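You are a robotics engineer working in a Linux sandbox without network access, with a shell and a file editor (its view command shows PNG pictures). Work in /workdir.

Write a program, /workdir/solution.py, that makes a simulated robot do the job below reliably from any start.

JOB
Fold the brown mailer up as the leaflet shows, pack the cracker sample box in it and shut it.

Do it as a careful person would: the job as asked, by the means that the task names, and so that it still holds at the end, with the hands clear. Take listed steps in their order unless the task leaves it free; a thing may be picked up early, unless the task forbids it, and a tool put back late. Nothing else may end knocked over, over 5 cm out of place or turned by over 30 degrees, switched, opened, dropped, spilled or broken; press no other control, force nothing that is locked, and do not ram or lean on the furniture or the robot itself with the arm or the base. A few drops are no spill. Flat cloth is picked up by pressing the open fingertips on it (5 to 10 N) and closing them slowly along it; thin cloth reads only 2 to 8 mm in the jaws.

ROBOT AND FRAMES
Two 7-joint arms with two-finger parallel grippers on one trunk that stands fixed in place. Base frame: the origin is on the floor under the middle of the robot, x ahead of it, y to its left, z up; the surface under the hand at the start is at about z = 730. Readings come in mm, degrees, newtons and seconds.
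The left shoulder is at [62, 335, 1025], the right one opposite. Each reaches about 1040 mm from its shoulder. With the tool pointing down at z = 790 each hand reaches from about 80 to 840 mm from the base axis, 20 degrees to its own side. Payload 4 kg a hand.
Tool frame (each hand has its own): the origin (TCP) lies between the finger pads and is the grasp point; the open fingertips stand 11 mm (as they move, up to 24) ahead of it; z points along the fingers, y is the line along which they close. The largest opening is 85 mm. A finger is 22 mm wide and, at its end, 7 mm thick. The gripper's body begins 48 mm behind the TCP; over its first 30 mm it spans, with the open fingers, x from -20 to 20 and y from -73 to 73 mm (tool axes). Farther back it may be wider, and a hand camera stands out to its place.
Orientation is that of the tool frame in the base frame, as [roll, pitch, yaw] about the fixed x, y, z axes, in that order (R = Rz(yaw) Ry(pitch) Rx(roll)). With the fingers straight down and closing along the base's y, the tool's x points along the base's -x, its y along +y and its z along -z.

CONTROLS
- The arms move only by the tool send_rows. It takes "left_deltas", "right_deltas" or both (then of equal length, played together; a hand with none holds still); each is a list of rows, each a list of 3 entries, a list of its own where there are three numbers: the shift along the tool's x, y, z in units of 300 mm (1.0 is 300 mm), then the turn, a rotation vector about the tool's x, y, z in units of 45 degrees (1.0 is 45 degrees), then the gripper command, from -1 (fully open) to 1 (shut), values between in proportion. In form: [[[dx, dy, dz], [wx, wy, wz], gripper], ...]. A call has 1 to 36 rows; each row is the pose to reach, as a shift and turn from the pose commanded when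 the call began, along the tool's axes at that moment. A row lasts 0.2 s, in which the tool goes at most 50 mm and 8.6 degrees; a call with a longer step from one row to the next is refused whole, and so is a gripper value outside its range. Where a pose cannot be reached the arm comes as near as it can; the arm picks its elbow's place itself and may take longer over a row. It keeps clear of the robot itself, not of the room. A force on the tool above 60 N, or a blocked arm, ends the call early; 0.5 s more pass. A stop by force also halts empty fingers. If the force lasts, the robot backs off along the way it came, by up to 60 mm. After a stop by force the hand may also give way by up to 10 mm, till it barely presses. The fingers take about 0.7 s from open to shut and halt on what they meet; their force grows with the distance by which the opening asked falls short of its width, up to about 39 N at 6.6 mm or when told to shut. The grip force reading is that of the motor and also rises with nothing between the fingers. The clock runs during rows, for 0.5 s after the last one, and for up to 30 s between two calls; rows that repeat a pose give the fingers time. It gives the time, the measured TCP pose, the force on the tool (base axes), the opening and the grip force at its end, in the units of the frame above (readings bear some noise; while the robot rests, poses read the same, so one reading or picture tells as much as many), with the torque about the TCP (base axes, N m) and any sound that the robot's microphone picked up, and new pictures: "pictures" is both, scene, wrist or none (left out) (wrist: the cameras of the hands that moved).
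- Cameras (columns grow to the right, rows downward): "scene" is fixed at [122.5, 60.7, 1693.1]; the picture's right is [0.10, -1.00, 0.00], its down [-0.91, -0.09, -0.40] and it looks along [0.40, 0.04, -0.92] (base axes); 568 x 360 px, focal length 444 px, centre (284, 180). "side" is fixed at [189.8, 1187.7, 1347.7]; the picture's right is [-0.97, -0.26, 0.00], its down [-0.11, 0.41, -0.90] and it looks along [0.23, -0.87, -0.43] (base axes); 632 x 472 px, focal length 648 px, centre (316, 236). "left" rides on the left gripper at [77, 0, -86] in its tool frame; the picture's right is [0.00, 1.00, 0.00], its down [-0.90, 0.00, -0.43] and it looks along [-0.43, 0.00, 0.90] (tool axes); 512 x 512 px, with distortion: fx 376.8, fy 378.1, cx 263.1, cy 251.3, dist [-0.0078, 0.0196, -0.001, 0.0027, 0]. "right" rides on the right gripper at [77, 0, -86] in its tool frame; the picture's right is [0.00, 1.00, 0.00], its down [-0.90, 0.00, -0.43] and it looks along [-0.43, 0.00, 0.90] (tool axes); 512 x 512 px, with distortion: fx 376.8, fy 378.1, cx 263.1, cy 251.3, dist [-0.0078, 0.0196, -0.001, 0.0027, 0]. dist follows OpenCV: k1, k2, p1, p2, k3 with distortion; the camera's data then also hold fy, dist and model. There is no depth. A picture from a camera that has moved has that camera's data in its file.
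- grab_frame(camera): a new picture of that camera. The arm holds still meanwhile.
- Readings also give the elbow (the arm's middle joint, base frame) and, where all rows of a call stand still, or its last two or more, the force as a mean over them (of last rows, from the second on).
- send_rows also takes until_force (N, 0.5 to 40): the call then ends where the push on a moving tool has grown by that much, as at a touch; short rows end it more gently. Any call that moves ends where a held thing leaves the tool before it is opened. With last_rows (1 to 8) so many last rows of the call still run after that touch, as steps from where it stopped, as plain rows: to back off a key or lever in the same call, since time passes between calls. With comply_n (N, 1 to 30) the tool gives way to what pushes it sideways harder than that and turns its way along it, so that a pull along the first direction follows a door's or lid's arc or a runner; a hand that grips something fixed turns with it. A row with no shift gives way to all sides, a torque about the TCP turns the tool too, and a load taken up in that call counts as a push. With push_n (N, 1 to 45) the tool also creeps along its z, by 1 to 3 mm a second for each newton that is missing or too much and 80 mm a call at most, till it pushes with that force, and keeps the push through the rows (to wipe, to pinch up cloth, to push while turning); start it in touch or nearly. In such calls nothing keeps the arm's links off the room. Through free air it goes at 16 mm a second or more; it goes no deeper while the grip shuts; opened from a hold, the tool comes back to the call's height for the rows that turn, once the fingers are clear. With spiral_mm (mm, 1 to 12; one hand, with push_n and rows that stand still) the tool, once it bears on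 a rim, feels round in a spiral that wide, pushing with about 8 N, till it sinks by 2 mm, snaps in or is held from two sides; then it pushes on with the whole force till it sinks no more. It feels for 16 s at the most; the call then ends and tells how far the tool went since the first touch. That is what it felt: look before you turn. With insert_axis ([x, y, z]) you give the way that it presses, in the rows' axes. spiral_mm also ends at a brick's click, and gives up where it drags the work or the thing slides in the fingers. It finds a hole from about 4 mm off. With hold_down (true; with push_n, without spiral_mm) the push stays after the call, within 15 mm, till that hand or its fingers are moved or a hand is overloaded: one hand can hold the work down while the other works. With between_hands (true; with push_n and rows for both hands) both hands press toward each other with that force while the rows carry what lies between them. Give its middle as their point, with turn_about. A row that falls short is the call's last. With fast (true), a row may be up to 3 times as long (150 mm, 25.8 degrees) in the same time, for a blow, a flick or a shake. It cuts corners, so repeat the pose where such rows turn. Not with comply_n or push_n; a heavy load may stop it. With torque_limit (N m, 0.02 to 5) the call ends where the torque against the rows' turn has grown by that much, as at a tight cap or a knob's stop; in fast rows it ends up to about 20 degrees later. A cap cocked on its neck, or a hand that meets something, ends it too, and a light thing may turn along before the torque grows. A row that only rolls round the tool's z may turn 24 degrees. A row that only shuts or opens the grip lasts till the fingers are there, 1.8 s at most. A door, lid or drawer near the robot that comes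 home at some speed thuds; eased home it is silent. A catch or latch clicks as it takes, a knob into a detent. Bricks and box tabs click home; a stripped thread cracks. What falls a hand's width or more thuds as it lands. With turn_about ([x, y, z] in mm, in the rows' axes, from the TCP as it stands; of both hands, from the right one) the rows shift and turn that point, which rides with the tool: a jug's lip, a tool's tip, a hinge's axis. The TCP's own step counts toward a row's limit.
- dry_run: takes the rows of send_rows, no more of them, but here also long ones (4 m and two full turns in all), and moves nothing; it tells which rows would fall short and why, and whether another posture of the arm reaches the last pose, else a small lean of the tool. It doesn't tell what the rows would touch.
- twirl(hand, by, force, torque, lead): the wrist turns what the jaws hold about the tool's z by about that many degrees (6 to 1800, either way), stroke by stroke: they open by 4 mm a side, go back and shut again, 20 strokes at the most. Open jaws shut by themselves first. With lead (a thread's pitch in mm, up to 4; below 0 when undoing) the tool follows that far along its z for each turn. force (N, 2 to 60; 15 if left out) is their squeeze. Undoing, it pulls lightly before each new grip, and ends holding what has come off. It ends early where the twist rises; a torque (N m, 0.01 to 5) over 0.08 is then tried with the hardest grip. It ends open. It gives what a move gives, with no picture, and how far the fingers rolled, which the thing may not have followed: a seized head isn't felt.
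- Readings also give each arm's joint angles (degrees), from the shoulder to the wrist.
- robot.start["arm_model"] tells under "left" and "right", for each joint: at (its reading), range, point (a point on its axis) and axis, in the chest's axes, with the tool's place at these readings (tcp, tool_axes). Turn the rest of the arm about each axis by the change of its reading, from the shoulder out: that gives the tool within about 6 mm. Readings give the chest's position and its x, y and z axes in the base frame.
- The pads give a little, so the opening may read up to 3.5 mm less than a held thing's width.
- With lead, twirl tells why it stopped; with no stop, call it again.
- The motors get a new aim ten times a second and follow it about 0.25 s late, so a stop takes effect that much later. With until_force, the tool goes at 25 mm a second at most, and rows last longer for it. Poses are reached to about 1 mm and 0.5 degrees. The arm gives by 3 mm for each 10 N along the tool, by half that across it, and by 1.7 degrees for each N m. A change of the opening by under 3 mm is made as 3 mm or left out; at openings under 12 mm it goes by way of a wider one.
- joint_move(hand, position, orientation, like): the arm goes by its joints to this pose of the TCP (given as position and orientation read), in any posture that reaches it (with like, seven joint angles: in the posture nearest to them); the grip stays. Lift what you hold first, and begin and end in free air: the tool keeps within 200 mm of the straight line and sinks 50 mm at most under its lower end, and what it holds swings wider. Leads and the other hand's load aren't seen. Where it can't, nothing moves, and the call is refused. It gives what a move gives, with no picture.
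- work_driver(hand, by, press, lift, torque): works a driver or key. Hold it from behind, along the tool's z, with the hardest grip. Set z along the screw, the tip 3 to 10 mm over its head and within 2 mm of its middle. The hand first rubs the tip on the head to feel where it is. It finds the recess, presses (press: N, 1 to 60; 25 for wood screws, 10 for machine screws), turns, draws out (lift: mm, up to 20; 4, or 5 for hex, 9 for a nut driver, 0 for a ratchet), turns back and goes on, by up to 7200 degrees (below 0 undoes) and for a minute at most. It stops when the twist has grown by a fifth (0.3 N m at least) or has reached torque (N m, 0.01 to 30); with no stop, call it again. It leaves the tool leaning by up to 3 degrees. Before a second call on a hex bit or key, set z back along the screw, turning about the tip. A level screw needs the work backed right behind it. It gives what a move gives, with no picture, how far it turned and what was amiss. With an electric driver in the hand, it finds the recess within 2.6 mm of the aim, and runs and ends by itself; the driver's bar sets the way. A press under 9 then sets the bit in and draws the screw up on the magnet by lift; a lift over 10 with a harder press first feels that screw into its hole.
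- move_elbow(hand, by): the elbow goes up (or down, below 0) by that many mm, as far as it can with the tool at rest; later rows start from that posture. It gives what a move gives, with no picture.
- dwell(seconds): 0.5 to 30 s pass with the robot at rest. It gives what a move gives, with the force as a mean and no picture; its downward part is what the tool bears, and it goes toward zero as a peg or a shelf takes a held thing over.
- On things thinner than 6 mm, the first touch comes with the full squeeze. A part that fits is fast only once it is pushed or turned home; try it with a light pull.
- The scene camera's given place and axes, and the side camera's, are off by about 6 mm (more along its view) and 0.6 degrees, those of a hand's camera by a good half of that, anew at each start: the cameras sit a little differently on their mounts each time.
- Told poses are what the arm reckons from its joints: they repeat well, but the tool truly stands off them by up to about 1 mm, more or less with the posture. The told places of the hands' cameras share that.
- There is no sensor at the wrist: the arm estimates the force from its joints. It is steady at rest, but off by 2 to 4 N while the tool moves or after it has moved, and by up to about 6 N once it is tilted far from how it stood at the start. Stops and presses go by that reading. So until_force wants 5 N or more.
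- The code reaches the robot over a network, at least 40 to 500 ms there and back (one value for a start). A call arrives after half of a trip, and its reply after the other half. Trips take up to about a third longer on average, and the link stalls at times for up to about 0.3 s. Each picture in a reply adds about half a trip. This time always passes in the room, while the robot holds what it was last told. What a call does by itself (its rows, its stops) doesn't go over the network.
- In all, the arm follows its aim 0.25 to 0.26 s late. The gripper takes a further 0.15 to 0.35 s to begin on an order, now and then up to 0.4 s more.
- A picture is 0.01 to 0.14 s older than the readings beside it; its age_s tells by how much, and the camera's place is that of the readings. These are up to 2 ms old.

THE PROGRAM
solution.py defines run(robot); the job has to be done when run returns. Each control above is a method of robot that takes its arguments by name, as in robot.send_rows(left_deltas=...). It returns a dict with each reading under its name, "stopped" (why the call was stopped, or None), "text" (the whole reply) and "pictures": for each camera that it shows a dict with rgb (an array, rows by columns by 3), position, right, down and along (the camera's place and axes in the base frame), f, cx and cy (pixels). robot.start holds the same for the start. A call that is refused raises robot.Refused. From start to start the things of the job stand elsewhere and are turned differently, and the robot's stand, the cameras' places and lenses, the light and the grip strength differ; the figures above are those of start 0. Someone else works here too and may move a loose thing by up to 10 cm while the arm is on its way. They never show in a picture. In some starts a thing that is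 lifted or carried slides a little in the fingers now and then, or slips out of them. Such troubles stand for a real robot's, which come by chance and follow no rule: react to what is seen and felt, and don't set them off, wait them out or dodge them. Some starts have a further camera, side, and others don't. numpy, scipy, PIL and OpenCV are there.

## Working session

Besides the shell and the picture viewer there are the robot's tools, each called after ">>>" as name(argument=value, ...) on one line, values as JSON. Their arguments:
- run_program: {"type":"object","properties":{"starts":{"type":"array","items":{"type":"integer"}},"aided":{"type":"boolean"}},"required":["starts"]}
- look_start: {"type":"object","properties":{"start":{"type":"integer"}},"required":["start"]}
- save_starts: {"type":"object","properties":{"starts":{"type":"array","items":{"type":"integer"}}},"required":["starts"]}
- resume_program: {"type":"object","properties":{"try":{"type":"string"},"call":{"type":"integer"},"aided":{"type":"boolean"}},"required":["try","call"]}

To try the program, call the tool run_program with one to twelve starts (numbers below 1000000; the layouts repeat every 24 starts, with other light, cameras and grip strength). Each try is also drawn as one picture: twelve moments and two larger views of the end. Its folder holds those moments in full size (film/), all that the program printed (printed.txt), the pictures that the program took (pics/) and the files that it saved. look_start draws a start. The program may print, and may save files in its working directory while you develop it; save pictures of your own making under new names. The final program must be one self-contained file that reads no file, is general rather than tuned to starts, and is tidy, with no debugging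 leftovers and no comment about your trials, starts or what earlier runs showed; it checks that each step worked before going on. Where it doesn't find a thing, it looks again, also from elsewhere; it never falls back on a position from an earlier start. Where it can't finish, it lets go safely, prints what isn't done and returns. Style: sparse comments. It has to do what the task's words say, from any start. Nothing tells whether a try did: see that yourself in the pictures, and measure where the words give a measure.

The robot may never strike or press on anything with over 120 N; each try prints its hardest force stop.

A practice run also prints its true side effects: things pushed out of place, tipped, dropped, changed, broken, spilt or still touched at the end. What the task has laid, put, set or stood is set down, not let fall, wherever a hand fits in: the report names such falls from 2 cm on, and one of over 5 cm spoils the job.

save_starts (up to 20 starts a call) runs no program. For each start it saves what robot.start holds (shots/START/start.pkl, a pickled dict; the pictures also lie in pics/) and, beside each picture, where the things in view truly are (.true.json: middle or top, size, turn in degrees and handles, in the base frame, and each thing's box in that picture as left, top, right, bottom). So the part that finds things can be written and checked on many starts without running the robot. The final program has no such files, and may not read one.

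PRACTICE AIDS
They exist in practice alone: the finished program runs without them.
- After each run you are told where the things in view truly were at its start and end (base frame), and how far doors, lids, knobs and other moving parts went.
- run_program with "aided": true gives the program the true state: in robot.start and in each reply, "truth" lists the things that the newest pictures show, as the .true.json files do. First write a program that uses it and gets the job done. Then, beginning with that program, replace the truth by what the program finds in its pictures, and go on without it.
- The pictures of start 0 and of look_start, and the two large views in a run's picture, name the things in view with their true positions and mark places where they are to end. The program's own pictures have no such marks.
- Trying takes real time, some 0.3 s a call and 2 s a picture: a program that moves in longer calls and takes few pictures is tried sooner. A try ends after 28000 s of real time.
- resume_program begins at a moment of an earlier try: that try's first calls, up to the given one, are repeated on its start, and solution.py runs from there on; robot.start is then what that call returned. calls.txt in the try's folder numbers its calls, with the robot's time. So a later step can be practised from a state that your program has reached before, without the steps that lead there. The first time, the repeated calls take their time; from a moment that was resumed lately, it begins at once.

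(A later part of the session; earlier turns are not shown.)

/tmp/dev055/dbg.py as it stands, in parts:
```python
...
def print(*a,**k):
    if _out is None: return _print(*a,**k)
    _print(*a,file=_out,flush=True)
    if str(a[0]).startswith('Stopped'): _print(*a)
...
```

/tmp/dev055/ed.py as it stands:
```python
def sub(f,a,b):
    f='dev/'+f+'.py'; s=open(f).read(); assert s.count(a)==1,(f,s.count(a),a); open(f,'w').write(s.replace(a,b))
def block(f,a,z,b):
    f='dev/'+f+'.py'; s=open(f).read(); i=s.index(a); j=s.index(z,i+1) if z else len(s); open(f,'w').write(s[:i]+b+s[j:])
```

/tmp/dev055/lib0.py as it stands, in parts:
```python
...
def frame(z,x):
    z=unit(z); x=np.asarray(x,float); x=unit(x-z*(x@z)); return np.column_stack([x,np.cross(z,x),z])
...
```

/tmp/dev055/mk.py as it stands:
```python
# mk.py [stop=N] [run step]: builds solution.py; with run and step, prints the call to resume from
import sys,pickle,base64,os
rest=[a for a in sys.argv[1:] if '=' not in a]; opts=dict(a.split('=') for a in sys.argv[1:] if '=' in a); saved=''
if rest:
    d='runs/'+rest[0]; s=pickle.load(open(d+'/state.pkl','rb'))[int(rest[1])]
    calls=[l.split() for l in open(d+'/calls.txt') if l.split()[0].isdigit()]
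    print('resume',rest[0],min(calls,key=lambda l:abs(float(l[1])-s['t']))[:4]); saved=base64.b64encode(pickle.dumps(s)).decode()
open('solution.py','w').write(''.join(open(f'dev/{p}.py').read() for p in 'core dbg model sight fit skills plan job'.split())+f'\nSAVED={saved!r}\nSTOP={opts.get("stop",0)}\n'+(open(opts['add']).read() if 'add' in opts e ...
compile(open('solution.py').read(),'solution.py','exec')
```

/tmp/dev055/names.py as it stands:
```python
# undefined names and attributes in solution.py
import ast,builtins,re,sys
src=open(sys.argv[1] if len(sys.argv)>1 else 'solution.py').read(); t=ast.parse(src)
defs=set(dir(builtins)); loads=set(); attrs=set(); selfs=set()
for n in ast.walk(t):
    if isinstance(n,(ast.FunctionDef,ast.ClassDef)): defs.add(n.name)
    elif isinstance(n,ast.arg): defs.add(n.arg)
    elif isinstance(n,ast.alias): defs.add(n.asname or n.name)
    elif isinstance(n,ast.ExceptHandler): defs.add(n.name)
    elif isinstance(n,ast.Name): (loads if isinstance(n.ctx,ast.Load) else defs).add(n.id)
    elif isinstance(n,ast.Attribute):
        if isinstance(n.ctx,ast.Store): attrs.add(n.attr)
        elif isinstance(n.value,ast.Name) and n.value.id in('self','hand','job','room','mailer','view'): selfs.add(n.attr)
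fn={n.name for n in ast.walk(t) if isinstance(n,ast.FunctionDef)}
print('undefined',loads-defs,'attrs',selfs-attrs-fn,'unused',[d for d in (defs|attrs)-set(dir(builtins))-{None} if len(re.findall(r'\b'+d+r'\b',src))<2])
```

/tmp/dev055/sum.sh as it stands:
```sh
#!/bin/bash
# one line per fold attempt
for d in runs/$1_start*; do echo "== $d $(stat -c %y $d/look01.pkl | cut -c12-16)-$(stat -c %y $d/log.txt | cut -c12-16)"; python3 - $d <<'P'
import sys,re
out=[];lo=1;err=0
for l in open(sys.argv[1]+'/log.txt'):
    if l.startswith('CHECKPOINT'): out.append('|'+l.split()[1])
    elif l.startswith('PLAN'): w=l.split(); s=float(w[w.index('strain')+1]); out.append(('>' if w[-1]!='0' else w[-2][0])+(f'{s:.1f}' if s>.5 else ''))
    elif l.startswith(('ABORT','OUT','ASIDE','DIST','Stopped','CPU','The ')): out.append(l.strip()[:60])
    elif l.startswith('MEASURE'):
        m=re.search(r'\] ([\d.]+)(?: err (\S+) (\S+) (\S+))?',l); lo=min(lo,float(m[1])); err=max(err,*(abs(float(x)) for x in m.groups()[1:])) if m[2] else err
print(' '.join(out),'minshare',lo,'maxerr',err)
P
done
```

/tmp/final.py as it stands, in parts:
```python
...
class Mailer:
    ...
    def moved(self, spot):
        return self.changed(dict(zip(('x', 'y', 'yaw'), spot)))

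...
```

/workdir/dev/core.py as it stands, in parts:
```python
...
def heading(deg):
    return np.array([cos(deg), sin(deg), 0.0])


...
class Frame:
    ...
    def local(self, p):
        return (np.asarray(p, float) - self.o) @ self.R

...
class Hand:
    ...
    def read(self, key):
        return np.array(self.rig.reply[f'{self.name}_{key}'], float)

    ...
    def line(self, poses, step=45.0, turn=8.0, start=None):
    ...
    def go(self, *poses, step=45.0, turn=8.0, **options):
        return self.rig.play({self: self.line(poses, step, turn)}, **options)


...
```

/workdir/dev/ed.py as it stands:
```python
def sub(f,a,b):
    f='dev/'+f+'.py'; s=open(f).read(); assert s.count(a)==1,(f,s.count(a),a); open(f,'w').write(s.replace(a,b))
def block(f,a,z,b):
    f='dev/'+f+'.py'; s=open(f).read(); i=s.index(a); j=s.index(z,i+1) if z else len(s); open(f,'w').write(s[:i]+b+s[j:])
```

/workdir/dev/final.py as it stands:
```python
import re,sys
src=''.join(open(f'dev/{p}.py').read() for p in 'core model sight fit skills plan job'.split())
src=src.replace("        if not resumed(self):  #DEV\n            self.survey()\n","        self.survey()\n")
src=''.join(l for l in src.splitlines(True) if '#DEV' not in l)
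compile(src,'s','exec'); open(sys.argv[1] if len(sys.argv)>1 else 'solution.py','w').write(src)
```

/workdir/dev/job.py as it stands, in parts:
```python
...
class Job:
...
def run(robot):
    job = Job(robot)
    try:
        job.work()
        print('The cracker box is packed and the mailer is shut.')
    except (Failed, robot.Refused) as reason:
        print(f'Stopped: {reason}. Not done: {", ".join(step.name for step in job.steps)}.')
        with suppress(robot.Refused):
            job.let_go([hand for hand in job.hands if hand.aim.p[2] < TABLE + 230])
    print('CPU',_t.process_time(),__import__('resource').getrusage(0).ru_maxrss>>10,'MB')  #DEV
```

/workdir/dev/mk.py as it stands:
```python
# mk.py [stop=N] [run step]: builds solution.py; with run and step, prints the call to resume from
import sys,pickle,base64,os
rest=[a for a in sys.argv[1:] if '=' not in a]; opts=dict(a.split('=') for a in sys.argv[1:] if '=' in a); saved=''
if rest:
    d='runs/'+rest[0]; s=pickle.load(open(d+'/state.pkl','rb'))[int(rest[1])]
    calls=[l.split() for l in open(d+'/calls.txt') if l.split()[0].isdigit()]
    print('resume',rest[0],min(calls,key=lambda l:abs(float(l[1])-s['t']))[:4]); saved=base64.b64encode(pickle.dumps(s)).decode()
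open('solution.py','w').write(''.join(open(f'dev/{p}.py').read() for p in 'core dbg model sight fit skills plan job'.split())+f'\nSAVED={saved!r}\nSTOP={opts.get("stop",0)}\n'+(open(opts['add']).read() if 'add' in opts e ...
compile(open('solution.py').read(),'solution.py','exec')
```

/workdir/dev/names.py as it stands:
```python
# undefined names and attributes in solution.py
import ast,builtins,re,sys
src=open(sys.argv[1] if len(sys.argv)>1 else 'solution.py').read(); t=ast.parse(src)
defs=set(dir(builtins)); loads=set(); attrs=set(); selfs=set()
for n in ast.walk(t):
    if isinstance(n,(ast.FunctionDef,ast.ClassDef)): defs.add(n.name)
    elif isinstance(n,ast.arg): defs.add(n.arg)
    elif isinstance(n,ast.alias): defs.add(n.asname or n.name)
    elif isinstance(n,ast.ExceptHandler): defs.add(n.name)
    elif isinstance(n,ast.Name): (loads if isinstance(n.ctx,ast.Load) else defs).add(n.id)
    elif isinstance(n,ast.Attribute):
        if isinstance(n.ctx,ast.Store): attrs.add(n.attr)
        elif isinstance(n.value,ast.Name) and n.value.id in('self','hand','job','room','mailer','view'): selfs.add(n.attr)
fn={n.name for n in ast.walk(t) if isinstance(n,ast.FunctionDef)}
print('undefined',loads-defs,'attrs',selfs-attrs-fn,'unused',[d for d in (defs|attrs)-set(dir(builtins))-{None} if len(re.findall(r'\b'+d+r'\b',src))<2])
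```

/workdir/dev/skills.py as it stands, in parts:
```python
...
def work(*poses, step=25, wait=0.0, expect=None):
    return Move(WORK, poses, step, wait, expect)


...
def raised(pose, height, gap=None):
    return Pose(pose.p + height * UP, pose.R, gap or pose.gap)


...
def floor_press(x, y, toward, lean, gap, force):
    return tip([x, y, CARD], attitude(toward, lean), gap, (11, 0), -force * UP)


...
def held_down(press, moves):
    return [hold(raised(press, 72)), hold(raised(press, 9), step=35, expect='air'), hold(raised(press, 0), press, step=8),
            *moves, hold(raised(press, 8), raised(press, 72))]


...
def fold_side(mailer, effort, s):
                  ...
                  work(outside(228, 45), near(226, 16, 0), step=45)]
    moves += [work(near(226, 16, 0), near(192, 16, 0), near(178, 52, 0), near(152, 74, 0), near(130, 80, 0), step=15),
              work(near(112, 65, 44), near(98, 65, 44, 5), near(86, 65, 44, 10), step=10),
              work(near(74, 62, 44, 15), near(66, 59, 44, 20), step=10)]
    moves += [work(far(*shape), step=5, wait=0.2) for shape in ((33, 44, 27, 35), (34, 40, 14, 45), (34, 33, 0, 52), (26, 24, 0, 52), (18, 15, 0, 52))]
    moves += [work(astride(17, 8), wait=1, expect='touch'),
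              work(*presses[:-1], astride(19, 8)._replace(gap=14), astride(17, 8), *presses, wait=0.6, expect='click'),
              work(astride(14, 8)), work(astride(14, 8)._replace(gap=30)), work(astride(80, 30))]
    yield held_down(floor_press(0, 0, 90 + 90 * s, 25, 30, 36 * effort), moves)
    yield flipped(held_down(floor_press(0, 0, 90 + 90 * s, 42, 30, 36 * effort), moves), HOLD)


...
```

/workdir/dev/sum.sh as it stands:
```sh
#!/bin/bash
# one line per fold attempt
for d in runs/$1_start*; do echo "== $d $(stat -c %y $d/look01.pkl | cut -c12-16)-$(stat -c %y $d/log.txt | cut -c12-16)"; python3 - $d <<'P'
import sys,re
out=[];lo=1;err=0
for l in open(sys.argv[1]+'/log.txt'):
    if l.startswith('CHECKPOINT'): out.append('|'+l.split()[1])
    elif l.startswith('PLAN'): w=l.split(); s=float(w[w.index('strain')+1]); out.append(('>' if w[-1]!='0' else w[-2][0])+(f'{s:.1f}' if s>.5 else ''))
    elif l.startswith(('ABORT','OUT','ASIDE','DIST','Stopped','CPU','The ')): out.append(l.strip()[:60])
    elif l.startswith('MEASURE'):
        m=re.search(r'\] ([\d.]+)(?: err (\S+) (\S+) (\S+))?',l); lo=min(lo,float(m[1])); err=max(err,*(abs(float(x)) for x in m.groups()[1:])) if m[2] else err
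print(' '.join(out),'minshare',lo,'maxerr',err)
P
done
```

```bash
cd /workdir && python3 - <<'E'
exec(open('dev/ed.py').read())
sub('skills',"yield held_down(floor_press(0, 0, 90 + 90 * s, 25, 30, 36 * effort), moves)","yield held_down(floor_press(-s * 12, 0, 90 + 90 * s, 25, 30, 36 * effort), moves)")
sub('job',"except (Failed, robot.Refused) as reason:","except Exception as reason:\n        print(__import__('traceback').format_exc())  #DEV")
E
cat > dev/inj.py <<'E'

# scratch: fault injection to exercise the recovery paths
_perform=Job.perform; _survey=Job.survey; _act=Job.act; INJ={}
def survey(self):
    _survey(self); K={'along':(592,5),'across':(621,185),'table':(601,-102),'wall':(609,257),'mailer':(485,226),'inside':(573,223),'late':(586,89)}
    INJ['k']=min(K,key=lambda k:np.linalg.norm(self.mailer.frame.o[:2]-K[k])); print('The injection:',INJ['k'])
Job.survey=survey
def perform(self,moves,hands):
    k=INJ['k']; st=12-len(self.steps); pick=moves[2].expect=='crackers'; moves=list(moves); INJ['n']=0; INJ['late']=None
    sh=lambda m,d:m._replace(poses=[p._replace(p=p.p+d) for p in m.poses])
    if pick and st==7 and st not in INJ:
        INJ[st]=1; R=moves[1].poses[0].R
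        if k in('along','across'):
            d=R[:,0]*38 if k=='along' else R[:,1]*36
            moves[1],moves[2]=sh(moves[1],d),sh(moves[2],d); moves[1]=moves[1]._replace(poses=[raised(moves[1].poses[0],70),moves[1].poses[0]])
            moves[3]=moves[3]._replace(poses=[sh(moves[3],d).poses[0],*moves[3].poses[1:]])
        if k in('table','wall','inside'):
            a,b=moves[3].poses[-1],moves[4].poses[0]; L=hands[0].line([b],4,start=a); loc=lambda p:np.max(np.abs(self.mailer.frame.local(p.p)[:2])-[95,61])
            p=min(L,key=lambda p:abs(loc(p)-{'table':80,'wall':-8,'inside':-50}[k]))
            moves[4]=work(p,p,*[p._replace(gap=70)]*5,p,p,p,p,expect='crackers')
    elif k in('mailer','late') and st not in INJ and not pick:
        INJ[st]=1; rs=np.random.RandomState(st); d=heading(rs.uniform(0,360))*rs.uniform(25,70); print('The shift',d)
        if k=='mailer':
            self.mailer=self.mailer.moved(self.mailer.frame.spot+d); moves=[sh(m,d) for m in moves]
        else: INJ['late']=d
    return _perform(self,moves,hands)
Job.perform=perform
def act(self,hand,move):
    d=INJ['late']; INJ['n']+=1
    if d is not None and INJ['n']>1:
        if INJ['n']==2: self.mailer=self.mailer.moved(self.mailer.frame.spot+d); hand.go(hand.aim._replace(p=hand.aim.p+d))
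        move=move._replace(poses=[p._replace(p=p.p+d) for p in move.poses])
    return _act(self,hand,move)
Job.act=act
E
python3 dev/mk.py add=dev/inj.py && python3 dev/names.py
```

```text
undefined set() attrs {'min'} unused ['__getitem__']
```

>>> run_program(starts=[391,484,509,457,538,651,718], aided=true)

```text
start 391: the program ran to its end; ended at 930 s after 428 calls; force stops 0; side effects: none; picture: runs/059_start391/film.png
truly, at the start (base frame, mm): brown mailer middle [592.0, 5.0, 731.0], turned -68.0 degrees; cracker sample box middle [527.0, -300.0, 744.0], turned 114.0 degrees; brown mailer inside top [595.0, 7.0, 733.0], turned -68.0 degrees; brown mailer left wall top middle [532.0, 148.0, 731.0], turned to 0.0 degrees (shut 90.0, open 0.0); brown mailer left inner wall middle [521.0, 176.0, 731.0], turned to 0.0 degrees (shut 90.0, open 0.0); brown mailer left outer wall middle [544.0, 121.0, 731.0], turned to 0.0 degrees (shut 90.0, open 0.0); brown mailer left front ear middle [465.0, 85.0, 731.0], turned to -0.0 degrees (shut 90.0, open 0.0); brown mailer right front ear middle [558.0, -141.0, 731.0], turned to -0.0 degrees (shut 90.0, open 0.0); brown mailer left back ear middle [625.0, 151.0, 731.0], turned to 0.0 degrees (shut 90.0, open 0.0); brown mailer right inner wall middle [662.0, -165.0, 731.0], turned to 0.0 degrees (shut 90.0, open 0.0); brown mailer right wall top middle [651.0, -138.0, 731.0], turned to 0.0 degrees (shut 90.0, open 0.0); brown mailer front wall middle [510.0, -28.0, 731.0], turned to 0.0 degrees (shut 90.0, open 0.0); brown mailer right outer wall middle [639.0, -110.0, 731.0], turned to 0.0 degrees (shut 90.0, open 0.0); brown mailer back wall middle [673.0, 39.0, 731.0], turned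 to -0.0 degrees (shut 90.0, open 0.0); brown mailer left lid wing middle [714.0, 171.0, 731.0], turned to 0.0 degrees (shut 90.0, open 0.0); mailer leaflet middle [746.0, -389.0, 863.0], turned -150.0 degrees
truly, at the end (base frame, mm): brown mailer middle [489.0, -58.0, 731.0], turned 50.0 degrees; cracker sample box middle [498.0, -48.0, 747.0], turned -128.0 degrees; brown mailer inside top [486.0, -55.0, 733.0], turned 50.0 degrees; brown mailer left wall top middle [429.0, -131.0, 785.0], turned to 78.4 degrees (shut 90.0, open 0.0); brown mailer left front ear middle [455.0, -153.0, 757.0], turned to 89.5 degrees (shut 90.0, open 0.0); brown mailer left lid wing middle [435.0, -125.0, 763.0], turned to 94.1 degrees (shut 90.0, open 0.0); brown mailer left inner wall middle [431.0, -128.0, 760.0], turned to 100.7 degrees (shut 90.0, open 0.0); brown mailer left outer wall middle [426.0, -134.0, 758.0], turned to 89.6 degrees (shut 90.0, open 0.0); brown mailer right wall top middle [550.0, 15.0, 785.0], turned to 84.7 degrees (shut 90.0, open 0.0); brown mailer lid middle [489.0, -58.0, 782.0], turned to 90.8 degrees (shut 90.0, open 0.0); brown mailer left back ear middle [403.0, -110.0, 756.0], turned to 89.6 degrees (shut 90.0, open 0.0); brown mailer right back ear middle [524.0, 37.0, 756.0], turned to 89.6 degrees (shut 90.0, open 0.0); brown mailer front wall middle [537.0, -98.0, 758.0], turned to 89.0 degrees (shut 90.0, open 0.0); brown mailer tuck flap middle [535.0, -96.0, 757.0], turned to 88.8 degrees (shut 90.0, open 0.0); brown mailer right lid wing middle [545.0, 8.0, 763.0], turned to 92.0 degrees (shut 90.0, open 0.0); brown mailer right inner wall middle [548.0, 12.0, 759.0], turned to 94.5 degrees (shut 90.0, open 0.0)
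truly, parts that move: brown mailer left wall top turns from 90 (shut) to 0 (open) degrees: 0 at the start, 0 to 80.4 on the way, 78.4 at the end; brown mailer left inner wall turns from 90 (shut) to 0 (open) degrees: 0 at the start, 0 to 140.8 on the way, 100.7 at the end; brown mailer left outer wall turns from 90 (shut) to 0 (open) degrees: 0 at the start, 0 to 90.6 on the way, 89.6 at the end; brown mailer left front ear turns from 90 (shut) to 0 (open) degrees: -0 at the start, -50 to 153.9 on the way, 89.5 at the end; brown mailer right front ear turns from 90 (shut) to 0 (open) degrees: -0 at the start, -50 to 154.7 on the way, 89.5 at the end; brown mailer left back ear turns from 90 (shut) to 0 (open) degrees: 0 at the start, -65.8 to 143.3 on the way, 89.6 at the end; brown mailer right inner wall turns from 90 (shut) to 0 (open) degrees: 0 at the start, 0 to 128.3 on the way, 94.5 at the end; brown mailer right wall top turns from 90 (shut) to 0 (open) degrees: 0 at the start, 0 to 86.5 on the way, 84.7 at the end

start 484: the program ran to its end; ended at 854 s after 460 calls; force stops 0; side effects: none; picture: runs/059_start484/film.png
truly, at the start (base frame, mm): brown mailer middle [621.0, 185.0, 731.0], turned 103.0 degrees; cracker sample box middle [360.0, -91.0, 744.0], turned -33.0 degrees; brown mailer inside top [618.0, 184.0, 733.0], turned 103.0 degrees; brown mailer right inner wall middle [580.0, 364.0, 731.0], turned to 0.0 degrees (shut 90.0, open 0.0); brown mailer right back ear middle [509.0, 284.0, 731.0], turned to 0.0 degrees (shut 90.0, open 0.0); brown mailer right wall top middle [587.0, 336.0, 731.0], turned to 0.0 degrees (shut 90.0, open 0.0); brown mailer left back ear middle [564.0, 47.0, 731.0], turned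 to 0.0 degrees (shut 90.0, open 0.0); brown mailer left lid wing middle [474.0, 42.0, 731.0], turned to 0.0 degrees (shut 90.0, open 0.0); brown mailer right outer wall middle [593.0, 307.0, 731.0], turned to 0.0 degrees (shut 90.0, open 0.0); brown mailer left inner wall middle [663.0, 6.0, 731.0], turned to 0.0 degrees (shut 90.0, open 0.0); brown mailer left wall top middle [656.0, 34.0, 731.0], turned to 0.0 degrees (shut 90.0, open 0.0); brown mailer right lid wing middle [426.0, 249.0, 731.0], turned to 0.0 degrees (shut 90.0, open 0.0); brown mailer left outer wall middle [650.0, 63.0, 731.0], turned to 0.0 degrees (shut 90.0, open 0.0); brown mailer right front ear middle [678.0, 323.0, 731.0], turned to -0.0 degrees (shut 90.0, open 0.0); brown mailer back wall middle [536.0, 165.0, 731.0], turned to -0.0 degrees (shut 90.0, open 0.0); brown mailer lid middle [451.0, 146.0, 731.0], turned to -0.0 degrees (shut 90.0, open 0.0)
truly, at the end (base frame, mm): brown mailer middle [489.0, 61.0, 731.0], turned 130.0 degrees; cracker sample box middle [502.0, 50.0, 747.0], turned 129.0 degrees; brown mailer inside top [486.0, 59.0, 733.0], turned 130.0 degrees; brown mailer right wall top middle [428.0, 134.0, 785.0], turned to 86.2 degrees (shut 90.0, open 0.0); brown mailer right front ear middle [455.0, 157.0, 757.0], turned to 89.5 degrees (shut 90.0, open 0.0); brown mailer right lid wing middle [435.0, 127.0, 763.0], turned to 95.2 degrees (shut 90.0, open 0.0); brown mailer right outer wall middle [426.0, 137.0, 758.0], turned to 89.5 degrees (shut 90.0, open 0.0); brown mailer right inner wall middle [431.0, 131.0, 759.0], turned to 93.1 degrees (shut 90.0, open 0.0); brown mailer left wall top middle [550.0, -12.0, 785.0], turned to 79.4 degrees (shut 90.0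, open 0.0); brown mailer lid middle [489.0, 61.0, 782.0], turned to 90.8 degrees (shut 90.0, open 0.0); brown mailer right back ear middle [402.0, 113.0, 756.0], turned to 89.5 degrees (shut 90.0, open 0.0); brown mailer left back ear middle [524.0, -34.0, 756.0], turned to 89.6 degrees (shut 90.0, open 0.0); brown mailer front wall middle [537.0, 101.0, 758.0], turned to 89.0 degrees (shut 90.0, open 0.0); brown mailer tuck flap middle [534.0, 99.0, 757.0], turned to 88.8 degrees (shut 90.0, open 0.0); brown mailer left lid wing middle [545.0, -4.0, 763.0], turned to 92.8 degrees (shut 90.0, open 0.0); brown mailer left inner wall middle [548.0, -9.0, 760.0], turned to 99.7 degrees (shut 90.0, open 0.0)
truly, parts that move: brown mailer right inner wall turns from 90 (shut) to 0 (open) degrees: 0 at the start, 0 to 128.2 on the way, 93.1 at the end; brown mailer right back ear turns from 90 (shut) to 0 (open) degrees: 0 at the start, -57.2 to 142.8 on the way, 89.5 at the end; brown mailer right wall top turns from 90 (shut) to 0 (open) degrees: 0 at the start, 0 to 87.9 on the way, 86.2 at the end; brown mailer left back ear turns from 90 (shut) to 0 (open) degrees: 0 at the start, -57.2 to 143.6 on the way, 89.6 at the end; brown mailer left lid wing turns from 90 (shut) to 0 (open) degrees: 0 at the start, -0.4 to 161.7 on the way, 92.8 at the end; brown mailer right outer wall turns from 90 (shut) to 0 (open) degrees: 0 at the start, 0 to 90.5 on the way, 89.5 at the end; brown mailer left inner wall turns from 90 (shut) to 0 (open) degrees: 0 at the start, 0 to 140.4 on the way, 99.7 at the end; brown mailer left wall top turns from 90 (shut) to 0 (open) degrees: 0 at the start, 0 to 81.2 on the way, 79.4 at the end

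start 509: the program ran to its end; ended at 906 s after 460 calls; force stops 0; side effects: none; picture: runs/059_start509/film.png
truly, at the start (base frame, mm): brown mailer middle [601.0, -102.0, 731.0], turned -83.0 degrees; cracker sample box middle [317.0, -142.0, 744.0], turned -154.0 degrees; brown mailer inside top [605.0, -101.0, 733.0], turned -83.0 degrees; brown mailer left inner wall middle [580.0, 81.0, 731.0], turned to 0.0 degrees (shut 90.0, open 0.0); brown mailer left wall top middle [583.0, 52.0, 731.0], turned to 0.0 degrees (shut 90.0, open 0.0); brown mailer left outer wall middle [587.0, 22.0, 731.0], turned to 0.0 degrees (shut 90.0, open 0.0); brown mailer left front ear middle [501.0, 10.0, 731.0], turned to -0.0 degrees (shut 90.0, open 0.0); brown mailer left back ear middle [673.0, 29.0, 731.0], turned to 0.0 degrees (shut 90.0, open 0.0); mailer leaflet middle [692.0, -435.0, 863.0], turned -154.0 degrees; brown mailer front wall middle [514.0, -112.0, 731.0], turned to 0.0 degrees (shut 90.0, open 0.0); brown mailer back wall middle [688.0, -92.0, 731.0], turned to -0.0 degrees (shut 90.0, open 0.0); brown mailer left lid wing middle [764.0, 24.0, 731.0], turned to 0.0 degrees (shut 90.0, open 0.0); brown mailer right inner wall middle [622.0, -285.0, 731.0], turned to 0.0 degrees (shut 90.0, open 0.0); brown mailer right front ear middle [528.0, -233.0, 731.0], turned to -0.0 degrees (shut 90.0, open 0.0); brown mailer right wall top middle [618.0, -256.0, 731.0], turned to 0.0 degrees (shut 90.0, open 0.0); brown mailer lid middle [774.0, -82.0, 731.0], turned to -0.0 degrees (shut 90.0, open 0.0)
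truly, at the end (base frame, mm): brown mailer middle [491.0, -59.0, 731.0], turned 50.0 degrees; cracker sample box middle [484.0, -72.0, 747.0], turned 50.0 degrees; brown mailer inside top [488.0, -57.0, 733.0], turned 50.0 degrees; brown mailer left wall top middle [431.0, -132.0, 785.0], turned to 78.6 degrees (shut 90.0, open 0.0); brown mailer left front ear middle [458.0, -155.0, 757.0], turned to 89.5 degrees (shut 90.0, open 0.0); brown mailer left lid wing middle [437.0, -126.0, 763.0], turned to 93.2 degrees (shut 90.0, open 0.0); brown mailer left inner wall middle [433.0, -130.0, 760.0], turned to 100.5 degrees (shut 90.0, open 0.0); brown mailer left outer wall middle [429.0, -135.0, 758.0], turned to 89.6 degrees (shut 90.0, open 0.0); brown mailer right wall top middle [552.0, 14.0, 785.0], turned to 79.8 degrees (shut 90.0, open 0.0); brown mailer lid middle [491.0, -59.0, 782.0], turned to 90.8 degrees (shut 90.0, open 0.0); brown mailer left back ear middle [405.0, -111.0, 756.0], turned to 89.6 degrees (shut 90.0, open 0.0); brown mailer right back ear middle [526.0, 36.0, 756.0], turned to 89.6 degrees (shut 90.0, open 0.0); brown mailer front wall middle [539.0, -99.0, 758.0], turned to 89.0 degrees (shut 90.0, open 0.0); brown mailer tuck flap middle [537.0, -97.0, 757.0], turned to 88.7 degrees (shut 90.0, open 0.0); brown mailer right lid wing middle [547.0, 7.0, 763.0], turned to 92.7 degrees (shut 90.0, open 0.0); brown mailer right inner wall middle [550.0, 11.0, 760.0], turned to 99.3 degrees (shut 90.0, open 0.0)
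truly, parts that move: brown mailer left inner wall turns from 90 (shut) to 0 (open) degrees: 0 at the start, 0 to 140.7 on the way, 100.5 at the end; brown mailer left wall top turns from 90 (shut) to 0 (open) degrees: 0 at the start, 0 to 80.3 on the way, 78.6 at the end; brown mailer left outer wall turns from 90 (shut) to 0 (open) degrees: 0 at the start, 0 to 90.6 on the way, 89.6 at the end; brown mailer left front ear turns from 90 (shut) to 0 (open) degrees: -0 at the start, -53.4 to 150 on the way, 89.5 at the end; brown mailer left back ear turns from 90 (shut) to 0 (open) degrees: 0 at the start, -52.3 to 142.8 on the way, 89.6 at the end; brown mailer front wall turns from 90 (shut) to 0 (open) degrees: 0 at the start, 0 to 153.2 on the way, 89 at the end; brown mailer back wall turns from 90 (shut) to 0 (open) degrees: -0 at the start, -0 to 153.1 on the way, 91.4 at the end; brown mailer left lid wing turns from 90 (shut) to 0 (open) degrees: 0 at the start, 0 to 161.2 on the way, 93.2 at the end

start 457: the program ran to its end; ended at 945 s after 490 calls; force stops 0; side effects: none; picture: runs/059_start457/film.png
truly, at the start (base frame, mm): brown mailer middle [609.0, 257.0, 731.0], turned -125.0 degrees; cracker sample box middle [427.0, -13.0, 744.0], turned -50.0 degrees; brown mailer inside top [613.0, 255.0, 733.0], turned -125.0 degrees; brown mailer left front ear middle [608.0, 407.0, 731.0], turned to -0.0 degrees (shut 90.0, open 0.0); brown mailer front wall middle [537.0, 307.0, 731.0], turned to 0.0 degrees (shut 90.0, open 0.0); brown mailer left inner wall middle [714.0, 409.0, 731.0], turned to 0.0 degrees (shut 90.0, open 0.0); brown mailer left wall top middle [698.0, 384.0, 731.0], turned to 0.0 degrees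 (shut 90.0, open 0.0); brown mailer left outer wall middle [681.0, 360.0, 731.0], turned to 0.0 degrees (shut 90.0, open 0.0); brown mailer right inner wall middle [504.0, 106.0, 731.0], turned to 0.0 degrees (shut 90.0, open 0.0); brown mailer right wall top middle [521.0, 130.0, 731.0], turned to 0.0 degrees (shut 90.0, open 0.0); brown mailer right outer wall middle [538.0, 155.0, 731.0], turned to 0.0 degrees (shut 90.0, open 0.0); brown mailer right front ear middle [468.0, 206.0, 731.0], turned to -0.0 degrees (shut 90.0, open 0.0); brown mailer left back ear middle [750.0, 308.0, 731.0], turned to 0.0 degrees (shut 90.0, open 0.0); brown mailer right back ear middle [611.0, 107.0, 731.0], turned to 0.0 degrees (shut 90.0, open 0.0)
truly, at the end (base frame, mm): brown mailer middle [519.0, 153.0, 731.0], turned 139.0 degrees; cracker sample box middle [534.0, 144.0, 747.0], turned 141.0 degrees; brown mailer inside top [516.0, 150.0, 733.0], turned 139.0 degrees; brown mailer right wall top middle [447.0, 215.0, 785.0], turned to 85.3 degrees (shut 90.0, open 0.0); brown mailer right front ear middle [469.0, 242.0, 757.0], turned to 89.5 degrees (shut 90.0, open 0.0); brown mailer right lid wing middle [454.0, 210.0, 763.0], turned to 93.2 degrees (shut 90.0, open 0.0); brown mailer right outer wall middle [444.0, 217.0, 758.0], turned to 89.5 degrees (shut 90.0, open 0.0); brown mailer right inner wall middle [450.0, 213.0, 759.0], turned to 93.9 degrees (shut 90.0, open 0.0); brown mailer lid middle [519.0, 153.0, 782.0], turned to 90.8 degrees (shut 90.0, open 0.0); brown mailer right back ear middle [425.0, 190.0, 756.0], turned to 89.5 degrees (shut 90.0, open 0.0); brown mailer front wall middle [559.0, 200.0, 758.0], turned to 89.1 degrees (shut 90.0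, open 0.0); brown mailer left wall top middle [591.0, 91.0, 785.0], turned to 78.5 degrees (shut 90.0, open 0.0); brown mailer tuck flap middle [557.0, 198.0, 757.0], turned to 88.7 degrees (shut 90.0, open 0.0); brown mailer left back ear middle [569.0, 66.0, 756.0], turned to 89.6 degrees (shut 90.0, open 0.0); brown mailer back wall middle [479.0, 107.0, 758.0], turned to 91.4 degrees (shut 90.0, open 0.0); brown mailer left lid wing middle [585.0, 97.0, 763.0], turned to 90.0 degrees (shut 90.0, open 0.0)
truly, parts that move: brown mailer left front ear turns from 90 (shut) to 0 (open) degrees: -0 at the start, -52.4 to 149.8 on the way, 89.5 at the end; brown mailer front wall turns from 90 (shut) to 0 (open) degrees: 0 at the start, 0 to 152.9 on the way, 89.1 at the end; brown mailer left inner wall turns from 90 (shut) to 0 (open) degrees: 0 at the start, 0 to 140.5 on the way, 100.6 at the end; brown mailer left wall top turns from 90 (shut) to 0 (open) degrees: 0 at the start, 0 to 80.3 on the way, 78.5 at the end; brown mailer left outer wall turns from 90 (shut) to 0 (open) degrees: 0 at the start, 0 to 90.6 on the way, 89.6 at the end; brown mailer right inner wall turns from 90 (shut) to 0 (open) degrees: 0 at the start, 0 to 127.9 on the way, 93.9 at the end; brown mailer right wall top turns from 90 (shut) to 0 (open) degrees: 0 at the start, 0 to 87.1 on the way, 85.3 at the end; brown mailer right outer wall turns from 90 (shut) to 0 (open) degrees: 0 at the start, 0 to 90.5 on the way, 89.5 at the end

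start 538: the program ran to its end; ended at 1241 s after 563 calls; force stops 0; side effects: none; picture: runs/059_start538/film.png
truly, at the start (base frame, mm): brown mailer middle [485.0, 226.0, 731.0], turned -124.0 degrees; cracker sample box middle [457.0, -42.0, 744.0], turned 147.0 degrees; brown mailer inside top [488.0, 224.0, 733.0], turned -124.0 degrees; brown mailer left front ear middle [481.0, 375.0, 731.0], turned to -0.0 degrees (shut 90.0, open 0.0); brown mailer right back ear middle [489.0, 76.0, 731.0], turned to 0.0 degrees (shut 90.0, open 0.0); brown mailer right inner wall middle [382.0, 73.0, 731.0], turned to 0.0 degrees (shut 90.0, open 0.0); brown mailer right lid wing middle [572.0, 39.0, 731.0], turned to 0.0 degrees (shut 90.0, open 0.0); brown mailer left inner wall middle [588.0, 379.0, 731.0], turned to 0.0 degrees (shut 90.0, open 0.0); brown mailer left wall top middle [571.0, 354.0, 731.0], turned to 0.0 degrees (shut 90.0, open 0.0); brown mailer left outer wall middle [555.0, 330.0, 731.0], turned to 0.0 degrees (shut 90.0, open 0.0); brown mailer right wall top middle [399.0, 97.0, 731.0], turned to 0.0 degrees (shut 90.0, open 0.0); brown mailer right outer wall middle [415.0, 122.0, 731.0], turned to 0.0 degrees (shut 90.0, open 0.0); brown mailer front wall middle [412.0, 275.0, 731.0], turned to 0.0 degrees (shut 90.0, open 0.0); brown mailer left back ear middle [625.0, 279.0, 731.0], turned to 0.0 degrees (shut 90.0, open 0.0); brown mailer lid middle [630.0, 129.0, 731.0], turned to -0.0 degrees (shut 90.0, open 0.0); brown mailer back wall middle [558.0, 177.0, 731.0], turned to -0.0 degrees (shut 90.0, open 0.0)
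truly, at the end (base frame, mm): brown mailer middle [493.0, 62.0, 731.0], turned 130.0 degrees; cracker sample box middle [485.0, 76.0, 747.0], turned -50.0 degrees; brown mailer inside top [490.0, 59.0, 733.0], turned 130.0 degrees; brown mailer right wall top middle [431.0, 134.0, 785.0], turned to 82.2 degrees (shut 90.0, open 0.0); brown mailer right front ear middle [458.0, 157.0, 757.0], turned to 89.5 degrees (shut 90.0, open 0.0); brown mailer right lid wing middle [439.0, 127.0, 763.0], turned to 95.4 degrees (shut 90.0, open 0.0); brown mailer right outer wall middle [429.0, 137.0, 758.0], turned to 89.5 degrees (shut 90.0, open 0.0); brown mailer right inner wall middle [434.0, 131.0, 759.0], turned to 97.0 degrees (shut 90.0, open 0.0); brown mailer left wall top middle [554.0, -11.0, 785.0], turned to 78.5 degrees (shut 90.0, open 0.0); brown mailer lid middle [493.0, 61.0, 782.0], turned to 90.8 degrees (shut 90.0, open 0.0); brown mailer right back ear middle [406.0, 112.0, 756.0], turned to 89.6 degrees (shut 90.0, open 0.0); brown mailer left back ear middle [528.0, -33.0, 756.0], turned to 89.6 degrees (shut 90.0, open 0.0); brown mailer front wall middle [540.0, 101.0, 758.0], turned to 89.0 degrees (shut 90.0, open 0.0); brown mailer tuck flap middle [538.0, 100.0, 757.0], turned to 88.8 degrees (shut 90.0, open 0.0); brown mailer left lid wing middle [549.0, -3.0, 763.0], turned to 95.0 degrees (shut 90.0, open 0.0); brown mailer left inner wall middle [552.0, -8.0, 760.0], turned to 100.5 degrees (shut 90.0, open 0.0)
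truly, parts that move: brown mailer left front ear turns from 90 (shut) to 0 (open) degrees: -0 at the start, -47.7 to 153.3 on the way, 89.5 at the end; brown mailer right back ear turns from 90 (shut) to 0 (open) degrees: 0 at the start, -60.7 to 145.9 on the way, 89.6 at the end; brown mailer right inner wall turns from 90 (shut) to 0 (open) degrees: 0 at the start, 0 to 131.1 on the way, 97 at the end; brown mailer right lid wing turns from 90 (shut) to 0 (open) degrees: 0 at the start, 0 to 164.6 on the way, 95.4 at the end; brown mailer left inner wall turns from 90 (shut) to 0 (open) degrees: 0 at the start, 0 to 140.7 on the way, 100.5 at the end; brown mailer left wall top turns from 90 (shut) to 0 (open) degrees: 0 at the start, 0 to 80.5 on the way, 78.5 at the end; brown mailer left outer wall turns from 90 (shut) to 0 (open) degrees: 0 at the start, 0 to 90.6 on the way, 89.6 at the end; brown mailer right wall top turns from 90 (shut) to 0 (open) degrees: 0 at the start, 0 to 84.3 on the way, 82.2 at the end

start 651: the program ran to its end; ended at 998 s after 442 calls; force stops 0; side effects: none; picture: runs/059_start651/film.png
truly, at the start (base frame, mm): brown mailer middle [573.0, 223.0, 731.0], turned 6.0 degrees; cracker sample box middle [415.0, 1.0, 744.0], turned -88.0 degrees; brown mailer inside top [572.0, 227.0, 733.0], turned 6.0 degrees; brown mailer left lid wing middle [447.0, 387.0, 731.0], turned to 0.0 degrees (shut 90.0, open 0.0); brown mailer left back ear middle [442.0, 296.0, 731.0], turned to 0.0 degrees (shut 90.0, open 0.0); brown mailer lid middle [553.0, 397.0, 731.0], turned to -0.0 degrees (shut 90.0, open 0.0); brown mailer back wall middle [563.0, 311.0, 731.0], turned to -0.0 degrees (shut 90.0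, open 0.0); brown mailer left front ear middle [461.0, 124.0, 731.0], turned to -0.0 degrees (shut 90.0, open 0.0); brown mailer tuck flap middle [544.0, 479.0, 731.0], turned to 0.0 degrees (shut 90.0, open 0.0); brown mailer left outer wall middle [448.0, 209.0, 731.0], turned to 0.0 degrees (shut 90.0, open 0.0); brown mailer left wall top middle [419.0, 206.0, 731.0], turned to 0.0 degrees (shut 90.0, open 0.0); brown mailer left inner wall middle [390.0, 203.0, 731.0], turned to 0.0 degrees (shut 90.0, open 0.0); brown mailer right lid wing middle [659.0, 411.0, 731.0], turned to 0.0 degrees (shut 90.0, open 0.0); brown mailer right back ear middle [684.0, 323.0, 731.0], turned to 0.0 degrees (shut 90.0, open 0.0); brown mailer front wall middle [582.0, 136.0, 731.0], turned to 0.0 degrees (shut 90.0, open 0.0); brown mailer right outer wall middle [697.0, 237.0, 731.0], turned to 0.0 degrees (shut 90.0, open 0.0)
truly, at the end (base frame, mm): brown mailer middle [490.0, 63.0, 731.0], turned 130.0 degrees; cracker sample box middle [502.0, 56.0, 747.0], turned 133.0 degrees; brown mailer inside top [487.0, 61.0, 733.0], turned 130.0 degrees; brown mailer right wall top middle [429.0, 137.0, 785.0], turned to 84.1 degrees (shut 90.0, open 0.0); brown mailer right front ear middle [456.0, 159.0, 757.0], turned to 89.5 degrees (shut 90.0, open 0.0); brown mailer right lid wing middle [436.0, 129.0, 763.0], turned to 95.2 degrees (shut 90.0, open 0.0); brown mailer right outer wall middle [427.0, 139.0, 758.0], turned to 89.5 degrees (shut 90.0, open 0.0); brown mailer right inner wall middle [432.0, 134.0, 759.0], turned to 95.1 degrees (shut 90.0, open 0.0); brown mailer left wall top middle [551.0, -10.0, 785.0], turned to 78.9 degrees (shut 90.0, open 0.0); brown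 mailer lid middle [490.0, 63.0, 782.0], turned to 90.9 degrees (shut 90.0, open 0.0); brown mailer right back ear middle [403.0, 115.0, 756.0], turned to 89.5 degrees (shut 90.0, open 0.0); brown mailer left back ear middle [525.0, -31.0, 756.0], turned to 89.6 degrees (shut 90.0, open 0.0); brown mailer front wall middle [538.0, 103.0, 758.0], turned to 89.1 degrees (shut 90.0, open 0.0); brown mailer tuck flap middle [535.0, 101.0, 757.0], turned to 88.7 degrees (shut 90.0, open 0.0); brown mailer left lid wing middle [546.0, -2.0, 763.0], turned to 91.7 degrees (shut 90.0, open 0.0); brown mailer left inner wall middle [549.0, -7.0, 760.0], turned to 100.2 degrees (shut 90.0, open 0.0)
truly, parts that move: brown mailer left lid wing turns from 90 (shut) to 0 (open) degrees: 0 at the start, -0.1 to 161.8 on the way, 91.7 at the end; brown mailer left back ear turns from 90 (shut) to 0 (open) degrees: 0 at the start, -60.9 to 143.8 on the way, 89.6 at the end; brown mailer lid turns from 90 (shut) to 0 (open) degrees: -0 at the start, -67 to 90.9 on the way, 90.9 at the end; brown mailer back wall turns from 90 (shut) to 0 (open) degrees: -0 at the start, -0 to 155.7 on the way, 91.3 at the end; brown mailer left front ear turns from 90 (shut) to 0 (open) degrees: -0 at the start, -54.1 to 151.4 on the way, 89.5 at the end; brown mailer tuck flap turns from 90 (shut) to 0 (open) degrees: 0 at the start, -8.8 to 144.1 on the way, 88.7 at the end; brown mailer left outer wall turns from 90 (shut) to 0 (open) degrees: 0 at the start, 0 to 90.6 on the way, 89.6 at the end; brown mailer left wall top turns from 90 (shut) to 0 (open) degrees: 0 at the start, 0 to 80.7 on the way, 78.9 at the end

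start 718: the program ran to its end; ended at 1457 s after 680 calls; force stops 0; side effects: none; picture: runs/059_start718/film.png
truly, at the start (base frame, mm): brown mailer middle [586.0, 89.0, 731.0], turned -131.0 degrees; cracker sample box middle [509.0, -197.0, 744.0], turned -123.0 degrees; brown mailer inside top [589.0, 86.0, 733.0], turned -131.0 degrees; brown mailer front wall middle [520.0, 146.0, 731.0], turned to 0.0 degrees (shut 90.0, open 0.0); brown mailer left front ear middle [600.0, 238.0, 731.0], turned to -0.0 degrees (shut 90.0, open 0.0); brown mailer left outer wall middle [668.0, 183.0, 731.0], turned to 0.0 degrees (shut 90.0, open 0.0); brown mailer right front ear middle [441.0, 53.0, 731.0], turned to -0.0 degrees (shut 90.0, open 0.0); brown mailer left wall top middle [687.0, 206.0, 731.0], turned to 0.0 degrees (shut 90.0, open 0.0); brown mailer right inner wall middle [466.0, -51.0, 731.0], turned to 0.0 degrees (shut 90.0, open 0.0); brown mailer right back ear middle [572.0, -61.0, 731.0], turned to 0.0 degrees (shut 90.0, open 0.0); brown mailer left inner wall middle [707.0, 228.0, 731.0], turned to 0.0 degrees (shut 90.0, open 0.0); brown mailer right lid wing middle [650.0, -107.0, 731.0], turned to 0.0 degrees (shut 90.0, open 0.0); brown mailer right wall top middle [485.0, -29.0, 731.0], turned to 0.0 degrees (shut 90.0, open 0.0); brown mailer right outer wall middle [504.0, -6.0, 731.0], turned to 0.0 degrees (shut 90.0, open 0.0); brown mailer left back ear middle [732.0, 124.0, 731.0], turned to 0.0 degrees (shut 90.0, open 0.0); brown mailer back wall middle [653.0, 31.0, 731.0], turned to -0.0 degrees (shut 90.0, open 0.0)
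truly, at the end (base frame, mm): brown mailer middle [493.0, -57.0, 731.0], turned 49.0 degrees; cracker sample box middle [470.0, -58.0, 747.0], turned 46.0 degrees; brown mailer inside top [490.0, -55.0, 733.0], turned 49.0 degrees; brown mailer left wall top middle [430.0, -129.0, 785.0], turned to 78.7 degrees (shut 90.0, open 0.0); brown mailer left front ear middle [457.0, -152.0, 757.0], turned to 89.5 degrees (shut 90.0, open 0.0); brown mailer left lid wing middle [437.0, -122.0, 763.0], turned to 94.3 degrees (shut 90.0, open 0.0); brown mailer left inner wall middle [433.0, -126.0, 760.0], turned to 100.4 degrees (shut 90.0, open 0.0); brown mailer left outer wall middle [428.0, -132.0, 758.0], turned to 89.6 degrees (shut 90.0, open 0.0); brown mailer right wall top middle [556.0, 14.0, 785.0], turned to 79.7 degrees (shut 90.0, open 0.0); brown mailer lid middle [493.0, -57.0, 782.0], turned to 90.8 degrees (shut 90.0, open 0.0); brown mailer left back ear middle [405.0, -107.0, 756.0], turned to 89.6 degrees (shut 90.0, open 0.0); brown mailer right back ear middle [530.0, 36.0, 756.0], turned to 89.6 degrees (shut 90.0, open 0.0); brown mailer front wall middle [540.0, -98.0, 758.0], turned to 89.0 degrees (shut 90.0, open 0.0); brown mailer tuck flap middle [537.0, -96.0, 757.0], turned to 88.8 degrees (shut 90.0, open 0.0); brown mailer right lid wing middle [550.0, 7.0, 763.0], turned to 93.3 degrees (shut 90.0, open 0.0); brown mailer back wall middle [447.0, -17.0, 758.0], turned to 91.4 degrees (shut 90.0, open 0.0)
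truly, parts that move: brown mailer front wall turns from 90 (shut) to 0 (open) degrees: 0 at the start, 0 to 152.3 on the way, 89 at the end; brown mailer left front ear turns from 90 (shut) to 0 (open) degrees: -0 at the start, -50.3 to 150.7 on the way, 89.5 at the end; brown mailer left outer wall turns from 90 (shut) to 0 (open) degrees: 0 at the start, 0 to 90.6 on the way, 89.6 at the end; brown mailer right front ear turns from 90 (shut) to 0 (open) degrees: -0 at the start, -50.3 to 152.7 on the way, 89.5 at the end; brown mailer left wall top turns from 90 (shut) to 0 (open) degrees: 0 at the start, -0.6 to 80.4 on the way, 78.7 at the end; brown mailer right inner wall turns from 90 (shut) to 0 (open) degrees: 0 at the start, 0 to 130.9 on the way, 99.4 at the end; brown mailer right back ear turns from 90 (shut) to 0 (open) degrees: 0 at the start, -36.9 to 143 on the way, 89.6 at the end; brown mailer left inner wall turns from 90 (shut) to 0 (open) degrees: 0 at the start, 0 to 139.4 on the way, 100.4 at the end
```

```bash
cd /workdir; python3 dev/final.py; dev/sum.sh 059
```

```text
== runs/059_start391 04:09-04:29
The injection: along |0 r |1 > l |2 l |3 > r |4 l |5 r |6 > l |7 r |8 > r |9 > l |10 l |11 > l The cracker box is packed and the mailer is shut. CPU 36.829447197 269 MB minshare 0.84 maxerr 3.1
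== runs/059_start457 04:09-04:30
The injection: wall |0 > l |1 > l |2 l |3 > l |4 > l |5 r |6 l |7 l ABORT at 5 ground False > l |8 > r |9 > l |10 l |11 > r The cracker box is packed and the mailer is shut. CPU 54.537801832 268 MB minshare 0.72 maxerr 4.2
== runs/059_start484 04:09-04:27
The injection: across |0 > r |1 > l |2 l |3 > r |4 l |5 r |6 > l |7 l ABORT at 2 crackers False l |8 > r |9 > l |10 l |11 > r The cracker box is packed and the mailer is shut. CPU 39.1093228 284 MB minshare 0.83 maxerr 1.3
== runs/059_start509 04:09-04:29
The injection: table |0 r |1 > r |2 r |3 > r |4 l |5 > r |6 > l |7 r ABORT at 4 crackers False r |8 > r |9 > l |10 l |11 > l The cracker box is packed and the mailer is shut. CPU 39.572556678 268 MB minshare 0.87 maxerr 2.0
== runs/059_start538 04:09-04:33
The injection: mailer |0 > The shift [-54.5 -17.3   0. ] DISTURBED > r |1 > The shift [-49.8  28.6   0. ] DISTURBED > l |2 l The shift [-24.1  10.2   0. ] DISTURBED l |3 > The shift [-54.  -17.8   0. ] DISTURBED > l |4 > The shift [ 48.6 -10.2   0. ] DISTURBED > l |5 r The shift [11.2 63.2  0. ] DISTURBED r |6 l The shift [ 31.2 -24.9   0. ] DISTURBED l |7 l |8 > The shift [ 48. -49.   0.] DISTURBED > r |9 > The shift [47.5  3.1  0. ] DISTURBED > l |10 l The shift [  3.5 -25.7   0. ] DISTURBED l |11 > The shift [11.  23.4  0. ] DISTURBED >0.5 r The cracker box is packed and the mailer is shut. CPU 64.257162971 269 MB minshare 0.8 maxerr 3.3
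== runs/059_start651 04:09-04:30
The injection: inside |0 > r |1 l |2 > l |3 > l |4 > l |5 r |6 l |7 l ABORT at 4 crackers False |8 > r |9 > l |10 l |11 > r The cracker box is packed and the mailer is shut. CPU 45.39536108 268 MB minshare 0.8 maxerr 2.4
== runs/059_start718 04:09-04:36
The injection: late |0 l The shift [-54.5 -17.3   0. ] ABORT at 2 None None l |1 > The shift [-49.8  28.6   0. ] ABORT at 2 card False > l |2 l The shift [-24.1  10.2   0. ] ABORT at 2 None None l |3 > The shift [-54.  -17.8   0. ] ABORT at 1 air False > r |4 l The shift [ 48.6 -10.2   0. ] ABORT at 1 air False l |5 r The shift [11.2 63.2  0. ] ABORT at 2 None None > r |6 l The shift [ 31.2 -24.9   0. ] ABORT at 2 None False l ABORT at 16 click False l |7 > The shift [53.3 27.7  0. ] ABORT at 2 card False > ABORT at 1 air False >0.6 r |8 r The shift [ 48. -49.   0.] ABORT at 2 card False r |9 > The shift [47.5  3.1  0. ] ABORT at 1 air False > l |10 l The shift [  3.5 -25.7   0. ] ABORT at 2 card None l |11 > The shift [11.  23.4  0. ] ABORT at 1 air False >0.6 l The cracker box is packed and the mailer is shut. CPU 65.824041278 269 MB minshare 0.81 maxerr 14.5
```

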